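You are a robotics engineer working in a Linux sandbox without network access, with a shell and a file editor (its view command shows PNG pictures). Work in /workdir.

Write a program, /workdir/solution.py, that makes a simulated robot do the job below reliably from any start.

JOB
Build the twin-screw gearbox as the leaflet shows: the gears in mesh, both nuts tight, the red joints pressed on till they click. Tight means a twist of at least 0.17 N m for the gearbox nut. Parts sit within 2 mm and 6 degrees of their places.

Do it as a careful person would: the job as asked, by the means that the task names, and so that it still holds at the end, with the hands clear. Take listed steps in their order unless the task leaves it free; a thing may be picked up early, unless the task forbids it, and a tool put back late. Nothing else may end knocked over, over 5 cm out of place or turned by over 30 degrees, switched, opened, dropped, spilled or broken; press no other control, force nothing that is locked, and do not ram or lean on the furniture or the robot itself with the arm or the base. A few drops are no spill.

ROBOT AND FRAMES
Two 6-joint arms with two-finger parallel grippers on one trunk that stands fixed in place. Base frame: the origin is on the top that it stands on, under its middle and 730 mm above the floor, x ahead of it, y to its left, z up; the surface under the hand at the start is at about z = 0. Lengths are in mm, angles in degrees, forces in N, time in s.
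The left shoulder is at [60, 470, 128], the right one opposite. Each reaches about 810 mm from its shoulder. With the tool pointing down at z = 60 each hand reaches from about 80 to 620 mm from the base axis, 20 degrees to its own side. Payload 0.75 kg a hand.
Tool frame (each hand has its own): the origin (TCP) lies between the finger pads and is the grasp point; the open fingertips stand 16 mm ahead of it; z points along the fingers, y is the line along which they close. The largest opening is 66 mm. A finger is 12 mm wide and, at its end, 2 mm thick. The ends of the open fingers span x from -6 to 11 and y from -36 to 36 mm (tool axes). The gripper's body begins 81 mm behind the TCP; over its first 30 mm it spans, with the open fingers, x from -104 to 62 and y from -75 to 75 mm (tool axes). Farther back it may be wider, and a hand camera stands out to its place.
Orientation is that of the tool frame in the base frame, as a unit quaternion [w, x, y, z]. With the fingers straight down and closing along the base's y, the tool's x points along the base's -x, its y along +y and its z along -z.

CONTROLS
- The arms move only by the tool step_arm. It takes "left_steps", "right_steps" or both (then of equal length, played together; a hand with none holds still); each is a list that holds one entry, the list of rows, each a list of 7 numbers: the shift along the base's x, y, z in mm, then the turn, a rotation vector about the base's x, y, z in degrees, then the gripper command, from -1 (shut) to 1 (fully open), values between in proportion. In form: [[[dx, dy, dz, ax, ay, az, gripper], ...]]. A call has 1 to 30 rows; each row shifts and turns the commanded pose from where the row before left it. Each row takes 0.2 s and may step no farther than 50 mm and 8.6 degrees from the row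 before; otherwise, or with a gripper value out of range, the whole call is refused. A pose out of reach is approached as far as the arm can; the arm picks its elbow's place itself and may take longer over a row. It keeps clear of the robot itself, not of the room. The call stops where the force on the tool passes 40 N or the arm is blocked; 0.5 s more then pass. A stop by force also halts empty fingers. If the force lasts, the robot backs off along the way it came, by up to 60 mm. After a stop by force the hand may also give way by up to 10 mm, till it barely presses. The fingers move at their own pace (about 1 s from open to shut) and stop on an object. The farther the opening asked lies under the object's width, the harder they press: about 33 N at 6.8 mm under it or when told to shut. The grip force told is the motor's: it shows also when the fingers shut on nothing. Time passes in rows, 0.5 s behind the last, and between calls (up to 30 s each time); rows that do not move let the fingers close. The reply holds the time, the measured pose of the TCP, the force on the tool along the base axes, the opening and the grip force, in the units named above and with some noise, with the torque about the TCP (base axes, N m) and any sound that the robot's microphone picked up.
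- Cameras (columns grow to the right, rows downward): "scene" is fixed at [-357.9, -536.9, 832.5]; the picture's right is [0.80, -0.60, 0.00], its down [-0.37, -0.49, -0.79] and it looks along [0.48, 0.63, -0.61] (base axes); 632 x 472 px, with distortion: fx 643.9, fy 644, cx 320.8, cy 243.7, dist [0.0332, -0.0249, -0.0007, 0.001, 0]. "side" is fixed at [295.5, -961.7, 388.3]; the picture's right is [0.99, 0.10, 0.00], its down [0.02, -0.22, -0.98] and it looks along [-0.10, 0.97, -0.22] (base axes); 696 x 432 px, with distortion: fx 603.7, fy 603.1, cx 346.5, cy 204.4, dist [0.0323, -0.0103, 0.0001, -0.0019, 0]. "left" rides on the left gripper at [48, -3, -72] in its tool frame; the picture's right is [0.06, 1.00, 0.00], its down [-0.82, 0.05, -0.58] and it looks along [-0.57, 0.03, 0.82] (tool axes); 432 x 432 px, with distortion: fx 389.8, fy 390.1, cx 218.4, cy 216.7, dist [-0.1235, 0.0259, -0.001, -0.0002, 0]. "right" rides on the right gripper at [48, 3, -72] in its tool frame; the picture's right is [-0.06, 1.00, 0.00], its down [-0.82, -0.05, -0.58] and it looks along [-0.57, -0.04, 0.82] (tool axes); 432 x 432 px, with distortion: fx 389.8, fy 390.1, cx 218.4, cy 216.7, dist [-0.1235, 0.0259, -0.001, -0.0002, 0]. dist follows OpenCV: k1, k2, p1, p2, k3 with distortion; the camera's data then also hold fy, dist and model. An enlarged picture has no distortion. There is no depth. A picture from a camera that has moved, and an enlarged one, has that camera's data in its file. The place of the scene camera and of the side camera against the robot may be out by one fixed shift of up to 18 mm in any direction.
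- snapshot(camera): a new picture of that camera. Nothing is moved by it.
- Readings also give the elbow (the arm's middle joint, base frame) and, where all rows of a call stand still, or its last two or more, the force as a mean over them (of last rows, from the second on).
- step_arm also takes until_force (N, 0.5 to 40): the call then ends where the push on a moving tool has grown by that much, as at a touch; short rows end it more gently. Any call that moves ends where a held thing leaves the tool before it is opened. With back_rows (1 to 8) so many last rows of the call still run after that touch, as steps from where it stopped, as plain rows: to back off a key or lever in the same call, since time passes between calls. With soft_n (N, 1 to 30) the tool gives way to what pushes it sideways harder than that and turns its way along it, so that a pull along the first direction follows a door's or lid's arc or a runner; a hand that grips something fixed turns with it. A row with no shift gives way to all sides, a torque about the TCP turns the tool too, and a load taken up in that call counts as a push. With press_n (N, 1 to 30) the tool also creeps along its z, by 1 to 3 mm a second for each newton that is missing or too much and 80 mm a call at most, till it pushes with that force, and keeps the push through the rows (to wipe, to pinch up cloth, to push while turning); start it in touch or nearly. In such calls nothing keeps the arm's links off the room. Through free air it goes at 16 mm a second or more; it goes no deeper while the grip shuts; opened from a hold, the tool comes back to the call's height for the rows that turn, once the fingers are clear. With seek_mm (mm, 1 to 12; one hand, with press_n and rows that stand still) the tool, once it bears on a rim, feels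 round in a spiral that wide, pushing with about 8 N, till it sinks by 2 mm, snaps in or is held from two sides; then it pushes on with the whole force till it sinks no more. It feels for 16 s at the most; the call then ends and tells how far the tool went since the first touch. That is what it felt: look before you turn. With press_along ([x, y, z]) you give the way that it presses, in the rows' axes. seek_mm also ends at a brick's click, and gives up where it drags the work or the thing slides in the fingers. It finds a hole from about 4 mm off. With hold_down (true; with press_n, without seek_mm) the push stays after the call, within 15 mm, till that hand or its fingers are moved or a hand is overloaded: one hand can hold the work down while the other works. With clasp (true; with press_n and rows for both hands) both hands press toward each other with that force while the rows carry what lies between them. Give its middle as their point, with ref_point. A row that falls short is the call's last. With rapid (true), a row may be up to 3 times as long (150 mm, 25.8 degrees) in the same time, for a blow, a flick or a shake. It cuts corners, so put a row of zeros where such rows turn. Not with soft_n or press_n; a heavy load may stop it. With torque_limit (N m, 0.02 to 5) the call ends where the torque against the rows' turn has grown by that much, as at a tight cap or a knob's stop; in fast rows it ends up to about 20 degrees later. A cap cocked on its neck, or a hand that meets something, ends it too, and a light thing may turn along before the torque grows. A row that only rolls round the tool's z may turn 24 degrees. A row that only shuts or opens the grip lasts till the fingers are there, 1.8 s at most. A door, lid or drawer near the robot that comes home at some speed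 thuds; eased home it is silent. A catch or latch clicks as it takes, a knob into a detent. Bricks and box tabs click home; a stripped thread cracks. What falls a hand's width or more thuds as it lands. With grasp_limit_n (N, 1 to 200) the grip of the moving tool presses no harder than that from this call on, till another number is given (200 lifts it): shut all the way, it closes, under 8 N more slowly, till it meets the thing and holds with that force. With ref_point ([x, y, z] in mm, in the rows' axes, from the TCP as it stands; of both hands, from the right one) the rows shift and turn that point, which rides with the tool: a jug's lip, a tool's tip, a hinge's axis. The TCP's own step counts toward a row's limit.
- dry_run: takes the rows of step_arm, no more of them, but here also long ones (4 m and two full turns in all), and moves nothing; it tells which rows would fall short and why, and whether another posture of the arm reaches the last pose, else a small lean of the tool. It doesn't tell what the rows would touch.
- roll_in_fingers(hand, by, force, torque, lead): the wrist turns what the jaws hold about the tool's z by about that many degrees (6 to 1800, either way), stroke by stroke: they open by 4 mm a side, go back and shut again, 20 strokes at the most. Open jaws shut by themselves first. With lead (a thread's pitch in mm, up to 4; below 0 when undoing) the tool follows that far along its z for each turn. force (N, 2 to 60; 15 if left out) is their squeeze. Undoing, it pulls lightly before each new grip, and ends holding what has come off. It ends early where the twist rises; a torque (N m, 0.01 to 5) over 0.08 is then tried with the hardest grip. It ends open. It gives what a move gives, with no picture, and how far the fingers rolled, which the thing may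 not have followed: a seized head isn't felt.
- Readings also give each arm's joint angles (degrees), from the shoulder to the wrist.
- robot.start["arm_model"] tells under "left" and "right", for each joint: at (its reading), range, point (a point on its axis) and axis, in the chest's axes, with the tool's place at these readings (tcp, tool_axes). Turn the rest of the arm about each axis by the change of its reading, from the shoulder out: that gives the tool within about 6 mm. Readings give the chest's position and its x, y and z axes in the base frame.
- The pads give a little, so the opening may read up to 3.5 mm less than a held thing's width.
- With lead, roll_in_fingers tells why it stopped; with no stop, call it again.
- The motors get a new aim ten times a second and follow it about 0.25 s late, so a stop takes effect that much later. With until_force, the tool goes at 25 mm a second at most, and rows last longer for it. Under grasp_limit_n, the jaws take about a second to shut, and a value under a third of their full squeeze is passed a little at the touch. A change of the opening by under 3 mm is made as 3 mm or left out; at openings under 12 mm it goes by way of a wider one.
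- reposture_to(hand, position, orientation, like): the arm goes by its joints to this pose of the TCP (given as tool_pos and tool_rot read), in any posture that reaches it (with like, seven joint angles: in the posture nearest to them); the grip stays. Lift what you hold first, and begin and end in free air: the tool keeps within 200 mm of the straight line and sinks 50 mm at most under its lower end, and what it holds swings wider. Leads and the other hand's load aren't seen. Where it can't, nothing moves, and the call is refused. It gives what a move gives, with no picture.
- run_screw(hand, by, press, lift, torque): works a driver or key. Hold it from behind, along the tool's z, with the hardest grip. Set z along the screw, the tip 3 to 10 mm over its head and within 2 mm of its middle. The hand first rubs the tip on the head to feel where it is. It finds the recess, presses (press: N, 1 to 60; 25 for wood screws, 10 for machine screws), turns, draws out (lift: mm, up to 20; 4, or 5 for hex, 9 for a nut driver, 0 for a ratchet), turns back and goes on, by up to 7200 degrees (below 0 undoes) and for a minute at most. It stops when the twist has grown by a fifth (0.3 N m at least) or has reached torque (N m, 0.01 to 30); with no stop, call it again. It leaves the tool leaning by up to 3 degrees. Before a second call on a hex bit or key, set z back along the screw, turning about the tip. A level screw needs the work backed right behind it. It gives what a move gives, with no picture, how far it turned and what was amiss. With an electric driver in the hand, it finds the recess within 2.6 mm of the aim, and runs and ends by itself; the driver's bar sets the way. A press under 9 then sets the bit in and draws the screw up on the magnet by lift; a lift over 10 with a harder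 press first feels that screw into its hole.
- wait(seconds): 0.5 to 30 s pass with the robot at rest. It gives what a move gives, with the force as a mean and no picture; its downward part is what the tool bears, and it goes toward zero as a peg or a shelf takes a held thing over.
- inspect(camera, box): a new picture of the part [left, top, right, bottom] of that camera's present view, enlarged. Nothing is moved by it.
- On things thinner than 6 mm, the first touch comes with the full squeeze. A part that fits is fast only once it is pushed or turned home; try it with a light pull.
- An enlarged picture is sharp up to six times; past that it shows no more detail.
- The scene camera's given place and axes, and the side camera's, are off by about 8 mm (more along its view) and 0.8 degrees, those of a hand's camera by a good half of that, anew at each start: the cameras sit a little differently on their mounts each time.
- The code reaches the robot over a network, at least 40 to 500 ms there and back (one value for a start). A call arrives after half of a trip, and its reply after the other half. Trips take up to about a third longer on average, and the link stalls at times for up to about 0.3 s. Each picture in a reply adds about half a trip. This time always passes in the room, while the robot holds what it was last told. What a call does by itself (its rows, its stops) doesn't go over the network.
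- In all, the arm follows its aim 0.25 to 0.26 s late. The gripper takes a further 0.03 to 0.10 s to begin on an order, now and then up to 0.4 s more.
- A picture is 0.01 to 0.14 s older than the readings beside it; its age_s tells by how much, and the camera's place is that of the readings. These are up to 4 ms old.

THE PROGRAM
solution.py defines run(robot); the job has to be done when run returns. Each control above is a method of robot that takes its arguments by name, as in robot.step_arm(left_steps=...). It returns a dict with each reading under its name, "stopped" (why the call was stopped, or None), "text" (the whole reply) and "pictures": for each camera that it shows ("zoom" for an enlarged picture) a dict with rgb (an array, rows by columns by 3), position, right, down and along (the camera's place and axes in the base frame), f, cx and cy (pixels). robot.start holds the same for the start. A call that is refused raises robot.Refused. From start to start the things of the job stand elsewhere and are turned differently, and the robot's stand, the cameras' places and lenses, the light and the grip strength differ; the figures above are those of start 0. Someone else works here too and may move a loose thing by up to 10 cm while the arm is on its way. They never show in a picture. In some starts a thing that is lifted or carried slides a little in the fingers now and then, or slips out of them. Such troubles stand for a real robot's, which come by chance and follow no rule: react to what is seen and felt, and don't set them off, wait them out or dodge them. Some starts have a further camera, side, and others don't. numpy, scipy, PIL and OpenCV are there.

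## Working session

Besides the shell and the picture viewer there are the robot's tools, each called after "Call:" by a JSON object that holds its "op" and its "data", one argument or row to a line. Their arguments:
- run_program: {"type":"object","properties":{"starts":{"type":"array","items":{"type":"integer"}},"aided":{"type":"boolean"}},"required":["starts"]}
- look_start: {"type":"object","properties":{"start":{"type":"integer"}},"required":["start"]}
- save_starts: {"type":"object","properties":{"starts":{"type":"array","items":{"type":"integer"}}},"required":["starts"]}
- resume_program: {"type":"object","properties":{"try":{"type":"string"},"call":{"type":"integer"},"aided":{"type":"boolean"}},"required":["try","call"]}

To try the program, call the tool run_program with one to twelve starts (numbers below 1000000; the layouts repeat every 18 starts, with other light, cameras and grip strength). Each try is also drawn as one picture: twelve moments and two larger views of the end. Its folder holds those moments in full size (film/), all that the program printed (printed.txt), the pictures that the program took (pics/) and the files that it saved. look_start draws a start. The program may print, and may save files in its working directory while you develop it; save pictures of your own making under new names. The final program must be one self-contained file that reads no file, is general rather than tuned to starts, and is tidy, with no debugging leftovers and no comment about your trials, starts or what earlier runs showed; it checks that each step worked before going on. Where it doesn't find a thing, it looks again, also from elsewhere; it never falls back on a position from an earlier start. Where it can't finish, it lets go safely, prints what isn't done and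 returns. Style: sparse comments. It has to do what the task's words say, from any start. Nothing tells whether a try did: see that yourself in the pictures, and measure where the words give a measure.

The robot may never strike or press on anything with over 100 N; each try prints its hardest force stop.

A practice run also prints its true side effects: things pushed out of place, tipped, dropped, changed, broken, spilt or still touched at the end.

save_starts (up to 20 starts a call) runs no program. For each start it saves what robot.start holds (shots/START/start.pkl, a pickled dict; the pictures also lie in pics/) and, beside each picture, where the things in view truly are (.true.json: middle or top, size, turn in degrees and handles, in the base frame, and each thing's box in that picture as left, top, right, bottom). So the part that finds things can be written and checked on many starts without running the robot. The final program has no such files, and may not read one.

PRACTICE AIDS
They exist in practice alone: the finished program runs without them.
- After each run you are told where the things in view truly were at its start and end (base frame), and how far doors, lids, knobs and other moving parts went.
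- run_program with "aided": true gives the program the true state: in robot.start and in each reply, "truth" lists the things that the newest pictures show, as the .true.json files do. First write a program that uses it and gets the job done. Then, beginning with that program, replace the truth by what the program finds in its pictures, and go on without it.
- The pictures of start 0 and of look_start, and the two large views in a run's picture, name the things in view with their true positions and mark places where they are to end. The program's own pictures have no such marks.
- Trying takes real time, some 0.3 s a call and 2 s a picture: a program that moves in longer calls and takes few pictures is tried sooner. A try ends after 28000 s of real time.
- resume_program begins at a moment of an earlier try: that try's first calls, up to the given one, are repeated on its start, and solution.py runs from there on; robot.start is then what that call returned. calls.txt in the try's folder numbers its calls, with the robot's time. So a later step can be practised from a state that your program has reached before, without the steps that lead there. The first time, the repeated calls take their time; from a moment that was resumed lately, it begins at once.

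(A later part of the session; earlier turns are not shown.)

```bash
cd /workdir; cat src/d_arm.py src/e_table.py
```

```text
# ---------------------------------------------------------------- arms

JOINTS = [0, 1, 3, 4, 5, 6]
POSTURES = np.array([[-170, 170], [-42, 66], [14, 160], [-100, 100], [12, 121], [-168, 168]])
ERROR_SPREAD = np.array([30, 30, 12, .3, .3, 2] + [1, 1, 1.5, 3, 3, 3] + [.01, .7, .7, 1.5, 1.5, .01] + [1, 1, 1.5, .4, .4, .4])
SLACK = np.diag([.5, .5, .5, .15, .15, .15]) ** 2
# in free air a joint's command = its reading + its sag + a play that lies within the friction's dead band
SAG, ELBOW_SAG = np.array([0, .42, .55, 1, .5, 0]), 0.6
DEAD_BAND = np.array([.13, .6, .3, .1, .11, .12])


class Linkage:
    """An arm's kinematics as its motors read them."""

    def __init__(self, model, chest):
        self.rest = np.array(model['at'])[JOINTS]
        self.axes = np.array([unit(model['axis'][j]) for j in JOINTS])
        self.points = np.array(model['point'])[JOINTS] + chest
        self.tool = pose(nearest_rotation(np.array(model['tool_axes']).T), np.array(model['tcp']) + chest)

    def chain(self, q):
        """The tool's pose, and each joint's axis and a point on it."""
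        T, axes, points = np.eye(4), np.empty((6, 3)), np.empty((6, 3))
        for j in range(6):
            axes[j], points[j] = T[:3, :3] @ self.axes[j], T[:3, :3] @ self.points[j] + T[:3, 3]
            T = T @ turn(self.axes[j], q[j] - self.rest[j], self.points[j])
        return T @ self.tool, axes, points


def joint_twists(T, axes, points):
    return np.c_[np.cross(axes, T[:3, 3] - points) * RAD, axes].T


def solve_joints(chain, target, q):
    """Joint angles near q that give the target pose, or None."""
    scale = np.r_[1, 1, 1, 3, 3, 3]
    for _ in range(20):
        T, axes, points = chain(q)
        error = difference(target, T) * scale
        if norm(error) < 0.02:
            return q
        J = joint_twists(T, axes, points) * scale[:, None]
        step = np.linalg.solve(J.T @ J + 0.003 * np.eye(6), J.T @ error)
        q = q + step / max(1, abs(step).max() / 25)
    return None


def opening_command(width):
    return float(np.clip(width / 33 - 1, -1, 1))


def camera_pose(picture):
    return pose(nearest_rotation(np.c_[picture['right'], picture['down'], picture['along']]), picture['position'])


class Arm:
    """One arm: where it truly is, and how to move it in spite of its joints' friction."""

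    def __init__(self, robot, name):
        self.robot, self.name = robot, name
        self.linkage = Linkage(robot.start['arm_model'][name], np.array(robot.start['chest position']))
        self.sense = np.sign(self.linkage.axes[5] @ self.linkage.tool[:3, 2])
        self.errors, self.covariance, self.sightings = np.zeros(24), np.diag(ERROR_SPREAD ** 2), []
        self.heard = ''
        self.read(robot.start)
        self.given_mount = inv(self.linkage.chain(self.q)[0]) @ camera_pose(robot.start['pictures'][name])
        self.mount = self.given_mount
        self.lens = robot.start['pictures'][name]
        self.command, self.grip, self.load = self.bearing(self.q), 1.0, None

    def call(self, control, **arguments):
        try:
            return getattr(self.robot, control)(**arguments)
        except self.robot.Refused as refusal:
            raise Failed(f'{control} was refused: {refusal}') from None

    def read(self, reply):
        w, x, y, z = reply[self.name + '_tool_rot']
        told = pose(Rotation.from_quat([x, y, z, w]).as_matrix(), reply[self.name + '_tool_pos'])
        self.update_joints(told, np.array(reply[self.name + '_joint angles'])[JOINTS])
        self.width, self.force = reply[self.name + '_gripper_width'], np.array(reply[self.name + '_contact_force'])
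        self.reply, self.heard = reply, self.heard + str(reply.get('heard', ''))

    def update_joints(self, told, near):
        q = solve_joints(self.linkage.chain, told, near)
        self.q = near if q is None else q

    # ---- calibration

    def levers(self, q):
        T, axes, points = self.linkage.chain(q)
        return np.cross(axes, apply(T, (0, 0, -100)) - points)[:, 2] / 300

    def chain(self, q):
        """Like Linkage.chain, with the errors of the stand, the joints' zeros, their sag and the flange."""
        stand, zeros, sag, flange = self.errors.reshape(4, 6)
        T, axes, points = self.linkage.chain(q + zeros + sag * self.levers(q))
        S = motion(stand, self.linkage.points[0])
        return S @ T @ motion(flange, np.zeros(3)), axes @ S[:3, :3].T, apply(S, points)

    def sensitivity(self, q):
        T, axes, points = self.chain(q)
        J = joint_twists(T, axes, points)
        return T, np.hstack([transfer(T[:3, 3] - points[0]), J, J * self.levers(q), np.kron(np.eye(2), T[:3, :3])])

    def doubt(self, about):
        """The spread of the hand's true pose, as twists about a point."""
        T, J = self.sensitivity(self.q)
        return transfer(about - T[:3, 3]) @ np.linalg.cholesky(J @ self.covariance @ J.T + 2 * SLACK)

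    def learn(self, seen, about):
        """Takes in a fit of something fixed, which shows where the hand truly is."""
        tool = inv(seen.motion) @ self.tool
        away = transfer(tool[:3, 3] - about)
        noise = away @ np.linalg.inv(seen.information + 1e-4 * np.eye(6)) @ away.T
        self.sightings.append((self.q, tool, np.linalg.inv(4 * noise + SLACK)))
        for rounds in range(4):
            H, g = np.diag(ERROR_SPREAD ** -2), -self.errors * ERROR_SPREAD ** -2
            for q, tool, W in self.sightings:
                T, J = self.sensitivity(q)
                miss = difference(tool, T)
                W = W / (1 + (rounds > 1) * (miss @ W @ miss) / 25)
                H, g = H + J.T @ W @ J, g + J.T @ W @ miss
            self.covariance = np.linalg.inv(H)
            self.errors = self.errors + self.covariance @ g

    def anchor(self):
        """Lays the world's frame so that this arm stands where it is said to; returns the change of frame."""
        stand = motion(self.errors[:6], self.linkage.points[0])
        change = inv(motion(self.errors[:6] * (1, 1, 0, 0, 0, 1), self.linkage.points[0]))
        self.errors[:6] = difference(change @ stand @ shift(self.linkage.points[0]), shift(self.linkage.points[0]))
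        self.sightings = [(q, change @ tool, weight) for q, tool, weight in self.sightings]
        return change

    @property
    def tool(self):
        return self.chain(self.q)[0]

    @property
    def roll(self):
        """The last joint's angle, counted in the sense in which it turns a nut on."""
        return self.sense * self.q[5]

    @property
    def shoulder(self):
        return self.chain(self.q)[2][1]

    # ---- looking

    def fingers(self, tool, width):
        return [Body(shape, tool @ shift(0, side * width / 2, 0)) for side, shape in FINGERS.items()]

    def view(self, picture, q, width):
        tool = self.chain(q)[0]
        return View(picture, tool @ self.mount, self.fingers(tool, width))

    def picture(self, points=None, least=72):
        """A new picture of the hand's camera, enlarged on the points if there are any."""
        size = np.array(self.lens['rgb'].shape[1::-1])
        low, side = np.zeros(2), size.min()
        if points is not None:
            ahead = apply(inv(self.tool @ self.mount), points)
            pixels = ahead[:, :2] / np.maximum(ahead[:, 2:], 1) * self.lens['f'] + (self.lens['cx'], self.lens['cy'])
            pixels = pixels.clip(0, size)
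            side = np.clip(np.ptp(pixels, axis=0).max(), least, side)
            low = ((pixels.min(0) + pixels.max(0) - side) / 2).clip(0, size - side)
        box = [int(v) for v in (*low, *(low + side))]
        picture = self.call('inspect', camera=self.name, box=box)['pictures']['zoom']
        self.update_joints(camera_pose(picture) @ inv(self.given_mount), self.q)
        return picture

    def look(self, points=None, least=72):
        picture = self.picture(points, least)
        return self.view(picture, self.q, self.width)

    def find_mount(self):
        """Finds from the open fingers in its picture how the camera sits on the hand."""
        view = View(self.picture(), self.given_mount)
        seen = fit([view], self.fingers(np.eye(4), self.width), spread(5, 0.4), about=np.zeros(3), tries=30)
        if seen.score > 0.65:
            self.mount = inv(seen.motion) @ self.given_mount
        return seen.score > 0.65

    # ---- moving

    def joints_for(self, T, near=None):
        """The joint angles for a true tool pose, or None where it is out of reach."""
        if near is None:
            wrist = apply(T, (0, 0, -200)) - self.shoulder
            if not 150 < norm(wrist) < 602:
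                return None
            near = np.array([0.0, 15, 80, 0, 85, 0])
            start, axes, points = self.chain(near)
            swing = wrap(heading(wrist) - heading(start[:3, 3] - points[0]))
            near[0] = swing * np.sign(axes[0, 2])
            near[5] = wrap(heading(aligned(T, -Z)[:3, 0]) - heading(start[:3, 0]) - swing) * np.sign(axes[5, 2])
        q = solve_joints(self.chain, T, near)
        if q is None:
            return None
        q = wrap(q)
        return q if ((q > POSTURES[:, 0]) & (q < POSTURES[:, 1])).all() else None

    def bearing(self, q):
        """The command that would hold the joints at q if they had no friction."""
        _, axes, points = self.linkage.chain(q)
        return q + SAG * self.levers(q) + np.eye(6)[1] * ELBOW_SAG * np.cross(axes[1], points[2] - points[1])[2] / 300

    def step(self, rows, **options):
        self.read(self.call('step_arm', **{self.name + '_steps': [[[*map(float, row), self.grip] for row in rows]]}, **options))
        if self.reply['stopped'] or 'press_n' in options:
            self.command = self.q
        elif 'out of reach' in self.reply['text']:
            self.command = self.bearing(self.q)
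            return 'out of reach'
        return self.reply['stopped']

    def send(self, commands, stride=36, **options):
        """Runs the commanded pose through a list of joint angles; returns why it stopped, if it did."""
        rows = []
        for a, b in zip([self.command, *commands], commands):
            for count in itertools.count(int(abs(b - a).max() / 7) + 1):
                poses = [self.linkage.chain(q)[0] for q in np.linspace(a, b, count + 1)]
                steps = [difference(B, A) for A, B in zip(poses, poses[1:])]
                if all(norm(step[:3]) < stride and norm(step[3:]) < 8 for step in steps):
                    break
            rows += steps
        rows += [np.zeros(6)] * 3
        self.command = commands[-1]
        for first in range(0, len(rows), 30):
            stopped = self.step(rows[first:first + 30], **options)
            if stopped:
                return stopped
        return None

    def commands_for(self, waypoints):
        """Commands that lead the joints through the waypoints, taking up the play at each reversal."""
        commands, at = [], self.q
        play = (self.command - self.bearing(at)).clip(-DEAD_BAND, DEAD_BAND)
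        for q in waypoints:
            taken_up = np.where(abs(q - at) > 0.04, np.sign(q - at) * DEAD_BAND, play)
            if abs(taken_up - play).max() > 0.3 and abs(q - at).max() > 0.8:
                commands.append(self.bearing(at) + taken_up)
            commands.append(self.bearing(q) + taken_up)
            play, at = taken_up, q
        return commands, play

    def follow(self, waypoints):
        """Moves through free air."""
        commands, play = self.commands_for(waypoints)
        stopped = self.send(commands)
        if stopped:
            raise Failed(f'the {self.name} arm was stopped: {stopped}')
        self.command = self.bearing(self.q) + play

    def push_to(self, T):
        """Moves slowly on a straight line where something may be in the way."""
        return self.send(self.commands_for(self.line_to(T, 3))[0])

    def relax(self):
        self.send([self.bearing(self.q)])

    def line_to(self, T, spacing=20):
        """Waypoints on the straight line to T."""
        start, waypoints = self.tool, [self.q]
        way = difference(T, start)
        count = int(max(norm(way[:3]) / spacing, norm(way[3:]) / 10)) + 1
        for share in np.arange(1, count + 1) / count:
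            waypoints.append(solve_joints(self.chain, moved(start, way * share), waypoints[-1]))
            if waypoints[-1] is None:
                raise Failed(f'the {self.name} arm does not reach')
        return waypoints[1:]

    def move_to(self, T, within=None, tries=4):
        """Goes straight to T, again and again till it is within (sideways, up) of it; returns whether it is."""
        for _ in range(tries):
            self.follow(self.line_to(T))
            miss = difference(T, self.tool)
            if within is None or (norm(miss[:2]) < within[0] and abs(miss[2]) < within[1]):
                return True
        return False

    def set_opening(self, width):
        self.grip = opening_command(width)
        self.step([np.zeros(6)])


# ---------------------------------------------------------------- the table and what lies on it

def colours(rgb):
    """Each pixel's redness, blueness and brightness against the green table's, as logarithms."""
    r, g, b = np.log(cv2.GaussianBlur(rgb.astype(np.float32), (0, 0), 0.8) + 8).transpose(2, 0, 1)
    features = np.dstack([r - g, b - g, g])
    green = (2 * g - r - b > 0.14) & (g > np.log(45))
    if green.mean() < 0.03:
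        return None
    return features - np.median(features[green], axis=0)


def table_mask(tint):
    return (np.hypot(tint[..., 0], tint[..., 1]) < 0.11) & (abs(tint[..., 2] + 0.1) < 0.6)


def finger_mask(view):
    mask = np.zeros(view.size[::-1], np.uint8)
    for side, (_, T) in zip(FINGERS, view.fingers):
        corners = view.project(apply(T, finger_section(side, 0) + finger_section(side, 55)))
        cv2.fillConvexPoly(mask, cv2.convexHull(corners.clip(-5000, 5000).astype(np.int32)), 1)
    return cv2.dilate(mask, np.ones((7, 7))) > 0


CELL = 5.0
GRID = np.stack(np.meshgrid(np.arange(-250, 850, CELL), np.arange(-650, 950, CELL), indexing='ij'), -1)
STAND = Shape(drums=[(60, 470, -50, 92, 106), (60, -470, -50, 92, 106), (0, 0, -50, 62, 54)])    # the robot's own feet
UNDER_STAND = STAND.distance(np.pad(GRID.reshape(-1, 2), ((0, 0), (0, 1)))).reshape(GRID.shape[:2]) < 15


def from_above(view, image, height=0):
    """The image's values at the grid's cells; nan where it does not show them."""
    points = np.dstack([GRID, np.full(GRID.shape[:2], height)])
    pixels = view.project(points).astype(np.float32)
    image = np.where(finger_mask(view), np.nan, image).astype(np.float32)
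    out = cv2.remap(image, pixels, None, cv2.INTER_NEAREST, borderValue=np.nan)
    return np.where(np.linalg.norm(points - view.camera[:3, 3], axis=2) < 800, out, np.nan)


def distance_inside(mask):
    return cv2.distanceTransform(mask.astype(np.uint8), cv2.DIST_L2, 5) * CELL


def find_base(view):
    """The fit of the gearbox's base in a picture of the table, and the pose it was fitted from; or None."""
    tint = colours(view.rgb)
    if tint is None:
        return None
    covered = from_above(view, table_mask(tint), 45) == 0
    depth = cv2.GaussianBlur(distance_inside(covered), (0, 0), 2)
    found = []
    for i, j in zip(*np.nonzero((depth >= cv2.dilate(depth, np.ones((9, 9)))) & (depth > 20) & (depth < 85))):
        near = GRID[(depth > 0.6 * depth[i, j]) & (np.linalg.norm(GRID - GRID[i, j], axis=2) < 110)]
        along = np.linalg.eigh(np.cov(near.T))[1][:, 1]
        guess = shift(*near.mean(0), 0) @ turn(Z, wrap(heading(along) - 90, 180))
        seen = fit([view], [Body(BASE, guess)], spread((22, 22, 18), (3, 3, 7)), about=apply(guess, (0, 0, 45)), tries=24)
        if seen.count > 90:
            found.append((seen, guess))
    best = max(found, key=lambda f: f[0].score, default=None)
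    return best if best and best[0].score > 0.5 else None


def disc(radius):
    return cv2.getStructuringElement(cv2.MORPH_ELLIPSE, (2 * int(radius) + 1,) * 2)


def spot_parts(view, tint):
    """(merit, kind, place) for each patch that has a part's colour and size and lies on the table."""
    table, free = table_mask(tint), ~finger_mask(view)
    free[:3], free[-3:], free[:, :3], free[:, -3:] = False, False, False, False
    tints, scale = np.r_[[kind.tint for kind in KINDS], OTHER_TINTS], np.array([1, 1, 0.2], np.float32)
    nearest = np.argmin([(((tint - t) * scale) ** 2).sum(2) for t in tints], 0)
    nearest[nearest == KINDS.index(NUT)] = KINDS.index(LARGE_GEAR)
    spots = []
    for mask in [~table] + [~table & (nearest == k) for k in range(len(KINDS))]:
        mask = cv2.morphologyEx(cv2.morphologyEx(np.uint8(mask & free), cv2.MORPH_OPEN, disc(1)), cv2.MORPH_CLOSE, disc(2))
        count, labels, stats, centres = cv2.connectedComponentsWithStats(mask)
        for label in range(1, count):
            eye, (left, top, wide, high, area) = view.camera[:3, 3], stats[label]
            mm = norm(view.on_plane(centres[label], 12) - eye) / view.f
            if not 130 < area * mm ** 2 < 11000 or mm * view.f > 650:
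                continue
            window = np.s_[max(top - 25, 0):top + high + 25, max(left - 25, 0):left + wide + 25]
            blob = np.uint8(labels[window] == label)
            around = cv2.dilate(blob, disc(3 + 7 / mm)) > cv2.dilate(blob, disc(1 + 3 / mm))
            whole = free[window][cv2.dilate(blob, disc(2)) > 0].all()
            misses = np.linalg.norm((np.median(tint[window][blob > 0], 0) - tints) * scale, axis=1)
            misses[:len(KINDS)] += [0.12 * np.log(area * mm ** 2 / kind.area) ** 2 * (kind is not BAR) for kind in KINDS]
            bare = (table & free)[window][around].mean()
            if misses.argmin() < len(KINDS) and misses.min() < 0.25:
                kind = KINDS[misses.argmin()]
                if 0.33 < area * mm ** 2 / kind.area < 2.6 and (bare > 0.25 if kind is BAR else bare > 0.45 and whole):
                    place = view.on_plane(centres[label], min(0.7 * kind.height, 22) + 12 * (kind is BAR))
                    spots.append((bare * (1 - 3 * misses.min()) * (1 if whole else 0.3), kind, place * (1, 1, 0)))
    kept = []
    for spot in sorted(spots, key=lambda spot: -spot[0]):
        if all(norm(spot[2] - other[2]) > (100 if spot[1] is other[1] is BAR else min(other[1].extent, 20) + 8) for other in kept):
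            kept.append(spot)
    return kept


class Part:
    """A loose part: its pose on the table, or while it is carried its hold, the pose in the tool frame."""

    def __init__(self, kind, place, merit):
        self.kind, self.merit, self.hold, self.troubles, self.examined = kind, merit, None, 0, False
        self.pose = shift(place) @ kind.rests[0]

    @property
    def place(self):
        return apply(self.pose, self.kind.middle) * (1, 1, 0)

    @property
    def body(self):
        return Body(self.kind.shape, self.pose)


def footprint(points, margin):
    mask = np.zeros(GRID.shape[:2], np.uint8)
    cv2.fillConvexPoly(mask, cv2.convexHull(np.int32(np.rint((points[:, :2] - GRID[0, 0]) / CELL))[:, ::-1].copy()), 1)
    return distance_inside(mask == 0) <= margin


def cells(points):
    return tuple(np.rint((points[..., :2] - GRID[0, 0]) / CELL).clip(0, np.array(GRID.shape[:2]) - 1).astype(int).T)


class Scene:
    """What is known of the table: the base with the parts built in, the loose parts, and where it is bare."""

    def __init__(self):
        self.base, self.mounted, self.parts, self.pending = None, [], [], []
        self.bare, self.gaps = np.zeros(GRID.shape[:2], bool), {}
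        self.walls = np.array([[-190, -600], [640, 555.0]])    # corners of the space known to be free of walls

    def assembly(self, base=None):
        base = self.base if base is None else base
        return [] if base is None else [Body(BASE, base)] + [Body(kind.toothless, base @ T) for kind, T in self.mounted]

    def take_in(self, view):
        tint = colours(view.rgb)
        if tint is None:
            return
        bare = from_above(view, cv2.erode(np.uint8(table_mask(tint)), disc(1))) == 1
        bare = cv2.morphologyEx(np.uint8(bare), cv2.MORPH_OPEN, disc(1)) > 0
        self.bare |= bare
        self.gaps = {}
        wide = distance_inside(self.bare) > 25
        if wide.any():
            self.walls[1, 1] = max(self.walls[1, 1], GRID[wide][:, 1].max() + 10)
        unmatched = list(self.parts)
        for merit, kind, place in spot_parts(view, tint):
            if (abs(apply(inv(self.base), place)[:2]) < (36, 104)).all() or norm(place) < 70:
                continue
            twins = [part for part in unmatched if part.kind is kind and norm(part.place - place) < kind.extent + 18]
            if twins:
                part = min(twins, key=lambda part: norm(part.place - place))
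                unmatched.remove(part)
                if merit > 0.6 * part.merit:
                    part.pose = shift(place - part.place) @ part.pose
                part.merit = max(part.merit, merit)
            else:
                self.parts.append(Part(kind, place, merit))
        gone = distance_inside(bare)
        self.parts = [part for part in self.parts if part not in unmatched or gone[cells(part.place)] < 12]

    def confirm(self, part, T):
        """Notes a part's exact pose, and forgets what else was thought to be there."""
        part.pose, part.merit, part.examined, self.gaps = T, 1.0, True, {}
        self.parts = [part] + [other for other in self.parts if other is not part and (
            other.examined or part.kind.shape.distance(apply(inv(T), [other.place + 8 * Z]))[0] > 14)]

    def take_away(self, part):
        self.parts.remove(part)
        if part.kind is not BAR:
            self.bare |= footprint(apply(part.pose, part.kind.corners), 6)
        self.gaps = {}

    def put(self, part):
        self.parts.append(part)
        self.gaps = {}

    def gap_maps(self, spare):
        """For each cell how far it is to what covers the table: to anything, to wide things and to very wide ones.

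        Wide things may stand tall; the very wide ones are the leaflets, which lean back.
        """
        if spare not in self.gaps:
            free = self.bare | UNDER_STAND | footprint(apply(self.base, box_corners((-40, -108, 0), (40, 108, 0))), 15)
            if spare:
                free |= footprint(apply(spare.pose, spare.kind.corners), 20 + 0.2 * spare.kind.height)
            depth = distance_inside(~free)
            leaning = distance_inside(depth < 80) - np.maximum(depth, 80)
            upright = distance_inside((depth < 42) | (leaning < -20)) - 42
            self.gaps[spare] = distance_inside(free) - CELL / 2, upright, leaning
        return self.gaps[spare]

    def distance(self, points, spare=None):
        """How far the points are from everything but the table and the spare part."""
        gap = np.minimum(points[:, :2] - self.walls[0], self.walls[1] - points[:, :2]).min(1)
        loose = [part for part in self.parts if part is not spare and part.merit > 0.5 and (part.examined or part.kind is not BAR)]
        for shape, T in self.assembly() + self.pending + [part.body for part in loose]:
            near = np.linalg.norm(points - T[:3, 3], axis=1) < (230 if shape in (BASE, BAR.shape) else 140)
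            if near.any():
                gap[near] = np.minimum(gap[near], shape.distance(apply(inv(T), points[near])))
        if self.bare.any():
            cell, z = cells(points), points[:, 2]
            for distances, slope, height in zip(self.gap_maps(spare), (0, 0, 0.55), (22, 115, 270)):
                gap = np.minimum(gap, np.maximum((distances[cell] + slope * z) / np.hypot(1, slope), z - height))
        return gap
```

```bash
cd /workdir; cat src/f_plan.py src/g_look.py
```

```text
# ---------------------------------------------------------------- choosing poses and ways

def tool_turn(yaw, tilt=0):
    """Fingers down; a tilt above 0 points them toward the camera's side."""
    return turn(Z, yaw) @ DOWN @ turn(Y, tilt)


HAND = np.array([(54, 0, -80, 15), (0, -55, -100, 24), (0, 0, -100, 28), (0, 55, -100, 24), (-88, 0, -128, 28),
                 (-62, 0, -123, 25), (-34, 0, -114, 25), (0, 0, -145, 38), (0, 0, -200, 42)], float)
FINGER_POINTS = np.array([[[*np.add(a, b) / 2, 0.12 * back] for back in (0, 4, 9, 16, 25, 37, 52, 70)
                           for a, b in itertools.combinations_with_replacement(finger_section(side, back), 2)]
                          for side in (-1, 1)])
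FINGER_POINTS[..., 3] *= 0.3
MAST = np.array([(12, 0, 60), (-133, 0, 545)], float)

Choice = namedtuple('Choice', 'cost posture tag')


def hand_balls(width):
    return np.vstack([HAND] + [points + (0, side * width / 2, 0, 0) for side, points in zip((-1, 1), FINGER_POINTS)])


def to_segment(points, a, b):
    share = ((points - a) @ (b - a) / ((b - a) @ (b - a))).clip(0, 1)
    return np.linalg.norm(points - a - np.outer(share, b - a), axis=1)


def likeness(A, B):
    return np.exp(-(norm(A[:3, 3] - B[:3, 3]) / 70) ** 2 - (norm(A[:3, :3] - B[:3, :3]) / 0.7) ** 2)


class Planner:
    """Chooses postures and ways that keep the arms clear of the scene."""

    def __init__(self, scene):
        self.scene = scene
        self.mishaps = []    # tool poses at which the present step has failed

    def room(self, arm, postures, width=None, spare=None, loaded=True):
        """The least gap between the arm and anything else at each of the postures, up to 60 mm.

        With a width, the hand is at work: its fingers may come closer, and their gaps count threefold.
        """
        width, closeness = (arm.width, 1) if width is None else (width, 3)
        hand, open_hand = hand_balls(width), hand_balls(66)[1:]
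        load = apply(arm.load.hold, arm.load.kind.corners) if arm.load and loaded else np.zeros((0, 3))
        radii = np.r_[hand[:, 3], np.zeros(len(load)), np.full(5, 38)]
        balls, gaps = [], []
        for q in postures:
            T, _, joints = arm.chain(q)
            balls.append(np.r_[apply(T, np.r_[hand[:, :3], load]), np.linspace(joints[2], joints[4], 5)])
            T, _, joints = arm.linkage.chain(q)
            read = apply(T, open_hand[:, :3])
            own = np.min([STAND.distance(read), to_segment(read, *MAST) - 22, to_segment(read, *joints[1:3]) - 46], 0)
            gaps.append(min((own - open_hand[:, 3]).min() - 5, (balls[-1][:len(HAND), 2] - HAND[:, 3]).min()))
        balls = np.vstack(balls)
        gap = np.minimum(self.scene.distance(balls, spare), to_segment(balls, *MAST) - 18)
        gap = (gap.reshape(len(postures), -1) - radii) * np.where(radii < 5, closeness, 1)
        return np.minimum(gap.min(1), gaps).clip(None, 60)

    def best_posture(self, arm, choices, wanted, rise=0, then=lambda tag: 0, limit=np.inf, **options):
        """Of (cost, tool pose, tag) choices the cheapest that has room and is in reach, also from `rise` above.

        `then` gives the cost of what has to follow a choice; none that costs `limit` or more is taken.
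        """
        best = Choice(limit, None, None)
        choices = [(cost + sum(8 * likeness(T, mishap) for mishap in self.mishaps), T, tag) for cost, T, tag in choices]
        for cost, T, tag in sorted(choices, key=lambda choice: choice[0]):
            if cost >= best.cost:
                break
            q = arm.joints_for(T)
            above = arm.joints_for(shift(0, 0, rise) @ T, q) if rise and q is not None else q
            if above is None:
                continue
            gap = self.room(arm, [q], **options)[0]
            stretch = max(0, 47 - q[2], 38 - above[2]) * 1.5 if rise else max(0, 26 - q[2])
            cost += max(0, wanted - gap) / wanted * 10 + max(0, abs(q[5]) - 110) / 20 + stretch / 3
            if gap > 0 and cost < best.cost:
                best = min(best, Choice(cost + then(tag), above, tag), key=lambda choice: choice.cost)
        return best if best.cost < limit else None

    def raised(self, arm, q, height):
        """A posture like q with the tool at least at that height, drawn in as far as that needs."""
        T = arm.chain(q)[0]
        inward = unit((arm.shoulder - T[:3, 3]) * (1, 1, 0))
        for back in (0, 20, 40, 70, 100, 140, 180, -40, -80, -130):
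            higher = arm.joints_for(shift(Z * max(0, height - T[2, 3]) + inward * back) @ T, q)
            if higher is not None and higher[2] > 25 and higher[1] > -15:
                return higher
        return q

    def travel(self, arm, goal):
        """Goes to a posture by the lowest way that has room."""
        ends = self.room(arm, [arm.q, goal]).clip(None, 22) - 2
        best = None
        for height in (0, 110, 150, 190, 230, 270, 320):
            way = [arm.q, self.raised(arm, arm.q, height), self.raised(arm, goal, height), goal] if height else [arm.q, goal]
            steps = np.vstack([np.linspace(a, b, int((abs(b - a) / (2.5, 2.5, 3, 6, 6, 10)).max()) + 2) for a, b in zip(way, way[1:])])
            places = np.array([arm.linkage.chain(q)[0][:3, 3] for q in steps])
            away = np.linalg.norm(places[:, None] - places[[0, -1]], axis=2)
            spare = (self.room(arm, steps) - np.minimum((ends + 0.1 * away).min(1), 20)).min()
            if not best or spare > best[0]:
                best = spare, way
            if spare >= 0:
                break
        arm.follow(best[1][1:])

    def aimed(self, arm, target, distance, T):
        """The tool's pose, turned like T, from which its camera has the target well in view."""
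        camera = T @ arm.mount
        return shift(target - apply(camera, distance * unit((0, -0.14, 1)))) @ T

    def blind(self, arm, T, target):
        """The share of the target's surroundings that the base hides from the camera at a tool pose."""
        eye, points = apply(T, arm.mount[:3, 3]), target + box_corners((-12, -12, 0), (12, 12, 10))
        if self.scene.base is None:
            return 0
        to_base = inv(self.scene.base)
        return BASE.hides(apply(to_base, points), apply(to_base, eye), 1).mean()

    def viewpoint(self, arm, target, distance, avoid=None, best_tilt=30):
        """A posture for a look at the target; `avoid` is a place from which it has been looked at."""
        choices = []
        for yaw, tilt, share in itertools.product(range(0, 360, 30), (30, 15, 0, -15), (1, 0.8, 1.3)):
            T = self.aimed(arm, target, distance * share, tool_turn(yaw, tilt))
            cost = abs(best_tilt - tilt) / 5 + 15 * abs(1 - share) + angle_between(T[:3, 0], arm.tool[:3, 0]) / 45
            if avoid is not None:
                cost += max(0, 1 - norm(apply(T, arm.mount[:3, 3]) - avoid) / (0.6 * distance)) * 12
            choices.append((cost + 25 * self.blind(arm, T, target), T, None))
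        return self.best_posture(arm, choices, 40)

    def park(self, arm):
        swing = 15 * np.sign(arm.shoulder[1]) * (arm.name == 'left')
        self.travel(arm, arm.joints_for(turn(Z, -swing, arm.shoulder) @ shift(*arm.shoulder[:2] + (250, 0), 320) @ DOWN))


# ---------------------------------------------------------------- finding things

SEARCH = GRID[::4, ::4].reshape(-1, 2)
SEARCH = np.pad(SEARCH[((SEARCH > (-130, -330)) & (SEARCH < (660, 720))).all(1)], ((0, 0), (0, 1)))
IN_REACH = ((SEARCH[:, :2] > (-60, -250)) & (SEARCH[:, :2] < (570, 610))).all(1)


def outline_box(T, kind, margin):
    corners = apply(T, kind.corners)
    return np.vstack([corners + margin * way for way in (*np.eye(3), *-np.eye(3))])


def stands(T):
    return abs(T[2, 2]) > 0.97


def fit_part(views, kind, start, modes, others=()):
    """The score and the pose of a part near a starting pose; its teeth may stand in any way."""
    about, phases, found = apply(start, kind.middle), [0], []
    if 0 < kind.period < 90:
        modes, phases = np.c_[modes, spread(0, (0, 0, kind.period / 6), start)], (0, -1, 1)
    for phase in phases:
        T = start @ turn(Z, phase * kind.period / 3)
        seen = fit(views, [Body(kind.shape, T)], modes, others, about, tries=6)
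        found.append((seen.score * (seen.count > 40), seen.motion @ T))
    return max(found, key=lambda f: f[0])


class Finder(Planner):
    """Calibrates the arms on the base, and finds the loose parts with the hands' cameras."""

    def __init__(self, robot):
        super().__init__(Scene())
        self.left, self.right = self.arms = [Arm(robot, name) for name in ('left', 'right')]
        self.working, self.outlooks = self.right, []
        self.unseen = np.ones(len(SEARCH))

    def go(self, arm, posture):
        """Takes an arm to a posture once the other one is out of its way."""
        if self.working is not arm:
            self.park(self.working)
            self.working = arm
        self.travel(arm, posture)

    def covered(self, arm, q):
        camera = arm.chain(q)[0] @ arm.mount
        ahead = apply(inv(camera), SEARCH)
        inside = (abs(ahead[:, :2]) < ahead[:, 2:] * (0.38, 0.5)).all(1) & (ahead[:, 2] < 560)
        to_base = inv(self.scene.base)
        inside[inside] = ~BASE.hides(apply(to_base, SEARCH[inside]), apply(to_base, camera[:3, 3]), 8)
        return inside

    def sight_base(self, arm, view):
        centre = apply(self.scene.base, (0, 0, PLATE))
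        seen = fit([view], self.scene.assembly(), arm.doubt(centre), about=centre, tries=24)
        if seen.score > 0.55 and seen.count > 80:
            arm.learn(seen, centre)
            return True
        return False

    def glance(self, arm):
        """Takes a whole picture and notes what it shows."""
        picture = arm.picture()
        view = arm.view(picture, arm.q, arm.width)
        if self.sight_base(arm, view):
            view = arm.view(picture, arm.q, arm.width)
        self.scene.take_in(view)
        self.unseen[self.covered(arm, arm.q)] *= 0.1

    def first_sight(self, arm):
        """Looks down on the table till the arm's camera shows the base."""
        mounted, place = False, None
        for target in ((290, 130, 0), (290, 20, 0), (260, 240, 0), (380, 130, 0), (200, 80, 0), (300, -90, 0)):
            if self.scene.base is not None:
                target = self.scene.base[:3, 3] - 100 * Y
            best = self.viewpoint(arm, np.array(target), 430, place)
            if best:
                self.go(arm, best.posture)
                place = apply(arm.tool, arm.mount[:3, 3])
                mounted = mounted or arm.find_mount()
                found = mounted and find_base(arm.look())
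                if found:
                    return found
        raise Failed(f'the {arm.name} camera does not show the base')

    def calibrate(self, arm):
        seen, guess = self.first_sight(arm)
        found, scene = seen.motion @ guess, self.scene
        if scene.base is None:
            scene.base = shift(*found[:2, 3], 0) @ turn(Z, heading(found[:3, 0]))
        found = found @ turn(Z, 180 * (found[:3, 0] @ scene.base[:3, 0] < 0))
        arm.learn(seen._replace(motion=found @ inv(scene.base)), apply(found, (0, 0, 45)))
        centre, shots = apply(scene.base, (0, 0, PLATE)), []
        for yaw, tilt, distance in ((0, 0, 260), (-50, 10, 220), (-110, -5, 210), (-20, -20, 230), (30, 15, 210), (70, -10, 230), (120, 5, 220)):
            turns = [(more, tool_turn(heading(centre - arm.shoulder) + yaw, tilt - more)) for more in (0, 15, 30)]
            best = self.best_posture(arm, [(more / 8, self.aimed(arm, centre, distance, T), None) for more, T in turns], 30)
            if best and best.cost < 8:
                self.go(arm, best.posture)
                shots.append((arm.picture(), arm.q, arm.width))
                self.sight_base(arm, arm.view(*shots[-1]))
        if arm is self.left:
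            scene.base = arm.anchor() @ scene.base
        for x, y, yaw, tilt in itertools.product(range(-40, 600, 100), range(-260, 660, 100), (0, 90, 180, 270), (25, 0)):
            target = np.array([x, y, 0])
            q = arm.joints_for(self.aimed(arm, target, 400, tool_turn(heading(target - arm.shoulder) + yaw, tilt)))
            if q is not None and q[1] > -32 and q[2] > 25 and abs(q[5]) < 125:
                self.outlooks.append((arm, q, self.covered(arm, q) * (1 if tilt else 0.7)))
        return shots

    def explore(self, interest, least):
        """Looks from where most of the interesting places that are not yet seen come into view."""
        def gain(outlook):
            arm, q, covered = outlook
            return covered @ (interest * self.unseen) * (1 if arm is self.working else 0.3) / (1 + abs(q - arm.q).max() / 400)
        for outlook in sorted(self.outlooks, key=gain, reverse=True):
            arm, q, covered = outlook
            if covered @ (interest * self.unseen) > least and self.room(arm, [q])[0] > 15:
                self.outlooks = [other for other in self.outlooks if other is not outlook]
                self.go(arm, q)
                self.glance(arm)
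                return True
        return False

    def survey(self):
        shots = [(arm, shot) for arm in self.arms for shot in self.calibrate(arm)]
        while self.explore(IN_REACH, 45):
            pass
        for arm, shot in shots:
            self.scene.take_in(arm.view(*shot))

    def refit(self, view, kind, start, mm, degrees):
        """Fits a part that rests on the table."""
        modes = spread((mm, mm, 2), (1, 1, 0 if stands(start) and kind is not BAR else degrees))
        if not stands(start):
            modes = np.c_[modes, spread(0, 3, start)[:, :2]]
        return fit_part([view], kind, start, modes, self.scene.assembly())

    def examine(self, arm, part):
        """Finds in a close picture how the part rests; returns whether it is there."""
        kind, best = part.kind, (0, None)
        view = arm.look(part.place + box_corners((-1, -1, 0), (1, 1, 1)) * (kind.extent + 8, kind.extent + 8, kind.height))
        for rest in kind.rests:
            if best[0] > 0.55 and not stands(rest):
                continue
            for yaw in [0] if stands(rest) and kind is not BAR else range(0, 180 if kind.two_way else 360, 20):
                found = self.refit(view, kind, shift(part.place) @ turn(Z, yaw) @ rest, 6 + kind.radius / 4, 9)
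                best = max(best, found, key=lambda f: f[0])
        if best[0] < (0.45 if part.merit > 0.5 else 0.58):
            return False
        self.scene.confirm(part, best[1])
        return True

    def arm_for(self, place):
        return self.left if norm((place - self.left.shoulder)[:2]) < max(620, norm((place - self.right.shoulder)[:2])) else self.right

    def look_at(self, target, distance, avoid=None, best_tilt=30):
        """Has a glance at a place on the table; returns the arm that took it, if one could."""
        first = self.arm_for(target)
        for arm in sorted(self.arms, key=lambda arm: arm is not first):
            best = self.viewpoint(arm, target, distance, avoid, best_tilt)
            if best:
                self.go(arm, best.posture)
                self.glance(arm)
                return arm
        return None

    def locate(self, part):
        """Has a close look at a part, if need be from two sides; returns whether it is there."""
        eye = None
        for _ in range(2):
            arm = self.look_at(part.place, 330 if part.kind is BAR else 220, eye, 30 if part.kind is BAR else 0)
            if part not in self.scene.parts:
                return False
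            if arm and self.examine(arm, part):
                return True
            eye = arm and apply(arm.tool, arm.mount[:3, 3])
        self.scene.parts.remove(part)
        return False

    def find(self, kind, near):
        """A loose part of that kind with its pose; the search spreads from a place where one may be."""
        self.unseen[:] = 1
        for _ in range(24):
            parts = [part for part in self.scene.parts if part.kind is kind]
            part = max(parts, key=lambda part: min(part.merit, 0.6) - norm(part.place - near) / 3000 - part.troubles / 12, default=None)
            interest = np.exp(-0.5 * (np.linalg.norm(SEARCH - near, axis=1) / 110) ** 2) + 0.02 + 0.03 * IN_REACH
            if part and (part.merit > 0.5 or interest @ self.unseen < 0.4 * interest.sum()):
                if self.locate(part):
                    return part
                near = part.place if part.merit > 0.5 else near
            elif not self.explore(interest, 0):
                break
        raise Failed(f'no {kind.name} was found')
```

```bash
cd /workdir; cat src/h_handle.py
```

```text
# ---------------------------------------------------------------- picking up and putting down

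REACH_IN = 3.0    # how far the fingertips go beyond the middle of the contact
OPENING, NARROW = 15.0, 9.0    # how much wider than a part the fingers open
# how far a part may have slid in the fingers, along and about the tool's axes, the likeliest first
SLIDES = [((1.5, 0.5, 1.5), (1, 4, 1)), ((2, 0.7, 2), (4, 5, 4)), ((4, 0.7, 4), (2, 12, 2)), ((6, 1, 6), (3, 28, 3))]
SPOTS = SEARCH[((SEARCH[:, :2] > (60, -220)) & (SEARCH[:, :2] < (520, 500))).all(1)]

Grasp = namedtuple('Grasp', 'cost arm hold posture pose width')


class Lost(Failed):
    """The part is no longer in the fingers, or not where it was seen."""


def nominal_hold(arm, kind, lean):
    """A part's pose in the tool frame; with the part upright the tool is tilted by lean."""
    pad = -arm.errors[18] if kind is NUT else PAD
    return shift(pad, 0, TIP - REACH_IN) @ turn(Y, -lean) @ inv(DOWN) @ shift(0, 0, -kind.grip)


def spins(kind):
    return np.arange(0, 359, kind.period or 15)


def tilt_of(T):
    return angle_between(T[:3, 2], -Z)


def tip_height(T, width):
    return min(apply(T @ shift(0, side * width / 2, 0), finger_section(side, 0))[:, 2].min() for side in (-1, 1))


def above_table(T, width):
    return shift(0, 0, max(0, 1.5 - tip_height(T, width))) @ T


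def headroom(kind, T):
    """How far above its grip the hand has to be to pass over a part."""
    return apply(T, kind.corners)[:, 2].max() - apply(T, (0, 0, kind.grip))[2] + 18


def rolled_level(T):
    """A lying part's pose, turned about its own axis till its y is level and its x points down."""
    side = unit(np.cross(Z, T[:3, 2]))
    return pose(np.c_[np.cross(side, T[:3, 2]), side, T[:3, 2]], T[:3, 3])


def grasp_poses(kind, rest):
    """A resting part's pose, turned in each of the ways in which the fingers can close across it."""
    if stands(rest):
        T = aligned(rest, Z * np.sign(rest[2, 2]))
        T = shift(apply(rest, kind.middle) - apply(T, kind.middle)) @ T
        return [T @ turn(Z, spin) for spin in spins(kind)]
    poses = [rolled_level(rest)]
    if kind.two_way:
        poses.append(rolled_level(rest @ turn(Y, 180, kind.middle)))
    return [T @ turn(Z, spin + roll) for T in poses for spin in (0, 180) for roll in (0, -14, 14, -28, 28)]


class Handler(Finder):
    """Picks parts up, and moves them on the table."""

    def best_grasp(self, arm, part, lean, limit=np.inf, rest=None):
        kind, rest, grasps = part.kind, part.pose if rest is None else rest, []
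        hold, place = nominal_hold(arm, kind, lean), apply(rest, kind.middle) * (1, 1, 0)
        poses = [P for P in grasp_poses(kind, rest) if tilt_of(P @ inv(hold)) < 52]
        for more, width in ((0, kind.width + OPENING), (3, kind.width + NARROW)):
            if poses and not any(grasp.cost < 7 for grasp in grasps):
                tools = [above_table(P @ inv(hold), width) for P in poses]
                costs = [more + tilt_of(T) / 12 + 6 * abs(T[2, 1]) + 6 * self.blind(arm, shift(25 * Z) @ T, place) for T in tools]
                best = self.best_posture(arm, zip(costs, tools, poses), 12, headroom(kind, poses[0]), limit=limit, width=width, spare=part)
                if best:
                    grasps.append(Grasp(best.cost, arm, hold, best.posture, best.tag, width))
        return min(grasps, key=lambda grasp: grasp.cost, default=None)

    def holding(self, arm):
        return -4 < arm.width - arm.load.kind.width < 2

    def fit_hold(self, arm, view, others):
        """Finds how the part sits in the fingers; returns whether the picture shows it."""
        part, tool = arm.load, arm.tool
        contact, best = apply(tool, (PAD, 0, TIP - REACH_IN)), (0, None)
        for mm, degrees in SLIDES:
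            if best[0] < 0.62:
                start = best[1] if best[0] > 0.3 else tool @ part.hold
                modes = transfer(apply(start, part.kind.middle) - contact) @ spread(mm, degrees, tool)
                found = fit_part([view], part.kind, start, modes, others)
                best = found if found[0] > best[0] + 0.04 else best
        if best[0] > 0.42:
            part.hold = inv(tool) @ best[1]
        return best[0] > 0.42

    def check_hold(self, arm, view=None, others=()):
        kind = arm.load.kind
        if not self.holding(arm):
            raise Lost(f'the {kind.name} is not in the fingers')
        if view and self.fit_hold(arm, view, others):
            return
        if not self.fit_hold(arm, arm.look(outline_box(arm.tool @ arm.load.hold, kind, 8)), others):
            raise Failed(f'the {kind.name} does not show in the fingers')

    def pick(self, part, grasp, lift=22):
        kind, arm, start = part.kind, grasp.arm, grasp.pose
        arm.grip = opening_command(grasp.width)
        self.go(arm, grasp.posture)
        score, T = self.refit(arm.look(outline_box(start, kind, 8)), kind, start, 3, 4)
        say(' pick', score, difference(T, start))
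        if score < 0.42:
            raise Lost(f'the {kind.name} is not where it was')
        part.pose = T
        start = min(grasp_poses(kind, T), key=lambda P: norm(difference(P, start)))
        target = above_table(start @ inv(grasp.hold), grasp.width)
        if norm(difference(target, arm.tool)[:2]) > 3:
            arm.move_to(shift(0, 0, headroom(kind, start)) @ target, (3, 6))
        arm.move_to(shift(0, 0, 7) @ target)
        if not arm.move_to(target, (1.5, 1.3), 5) and norm(difference(target, arm.tool)[:3]) > 3:
            raise Failed(f'the fingers do not get down to the {kind.name}')
        say(' at', difference(arm.tool, target))
        arm.set_opening(0)
        part.hold = inv(arm.tool) @ start
        part.hold = shift(0, -apply(part.hold, (0, 0, kind.grip))[1], 0) @ part.hold
        arm.load = part
        if not self.holding(arm):
            self.let_go(arm)
            raise Lost(f'the fingers missed the {kind.name}')
        self.scene.take_away(part)
        arm.move_to(shift(0, 0, lift) @ arm.tool)
        self.check_hold(arm)
        say(' hold', difference(part.hold, grasp.hold), arm.width)

    def let_go(self, arm):
        """Opens the fingers and draws them back clear of the part."""
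        arm.relax()
        part, arm.load = arm.load, None
        part.pose = arm.tool @ part.hold
        arm.set_opening(max(part.kind.width + 10, 18))
        arm.move_to(arm.tool @ shift(0, 0, apply(part.hold, part.kind.corners)[:, 2].min() - TIP - 14))

    def free_spots(self, arm, taker, part):
        """Places on the table, with their costs, where one hand can put a part for a hand to take it well."""
        reach = [np.linalg.norm((SPOTS - a.shoulder)[:, :2], axis=1) for a in (taker, arm)]
        gap = self.scene.distance(SPOTS + 10 * Z, part)
        to_base = BASE.distance(apply(inv(self.scene.base), SPOTS + 5 * Z))
        cost = (45 - gap).clip(0) / 4 + (80 - to_base).clip(0) / 12 + np.linalg.norm(SPOTS - part.place, axis=1) / 150
        cost += (abs(reach[0] - 385) - 145).clip(0) / 8 + (reach[1] - 550).clip(0) / 30
        cost += (170 - np.linalg.norm(SPOTS, axis=1)).clip(0) / 10 + 1000 * (gap < part.kind.width / 2 + 8)
        return [(cost[k], SPOTS[k]) for k in np.argsort(cost)[:16] if cost[k] < 1000]

    def best_rest(self, arm, taker, part, hold, limit=np.inf):
        """Where to put a part down, upright if that can be."""
        def regrasp(rest):
            grasps = [] if stands(rest) else [self.best_grasp(taker, part, lean, 12, rest) for lean in (45, -45)]
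            return 0 if stands(rest) else min([max(0, grasp.cost - 5) for grasp in grasps if grasp], default=np.inf)

        kind, choices, spots = part.kind, [], self.free_spots(arm, taker, part)
        rests = [(0, UPRIGHT)] + [(9, rest @ turn(Z, spin)) for rest in kind.rests for spin in (0, 180) if abs(rest[2, 2]) < 0.1]
        for more, rest in rests:
            tilt = tilt_of(rest @ inv(hold))
            for (cost, spot), yaw in itertools.product(spots if tilt < 58 else [], range(0, 360, 30)):
                P = shift(spot) @ turn(Z, yaw) @ rest
                if kind is BAR:
                    cost += max(0, 15 - self.scene.distance(apply(P, kind.corners), part).min())
                across = abs(P[:3, 2] @ unit((taker.shoulder - spot) * (1, 1, 0)))
                choices.append((more + cost + across + tilt / 12, P @ inv(hold), P))
        return self.best_posture(arm, choices, 12, 25, regrasp, limit, width=kind.width + OPENING, spare=part, loaded=False)

    def put_down(self, arm, taker):
        part = arm.load
        best = self.best_rest(arm, taker, part, part.hold)
        if not best:
            raise Failed(f'there is no place for the {part.kind.name}')
        say(' put down at', best.tag[:3, 3], best.tag[:3, 2], best.cost)
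        self.go(arm, best.posture)
        if not self.holding(arm):
            raise Lost(f'the {part.kind.name} is not in the fingers')
        self.fit_hold(arm, arm.look(outline_box(arm.tool @ part.hold, part.kind, 8)), ())
        arm.move_to(shift(0, 0, 6) @ best.tag @ inv(part.hold))
        arm.push_to(shift(0, 0, -2.5) @ best.tag @ inv(part.hold))
        say(' down', difference(arm.tool @ part.hold, best.tag), arm.force)
        self.let_go(arm)
        part.pose = best.tag
        self.scene.put(part)
```

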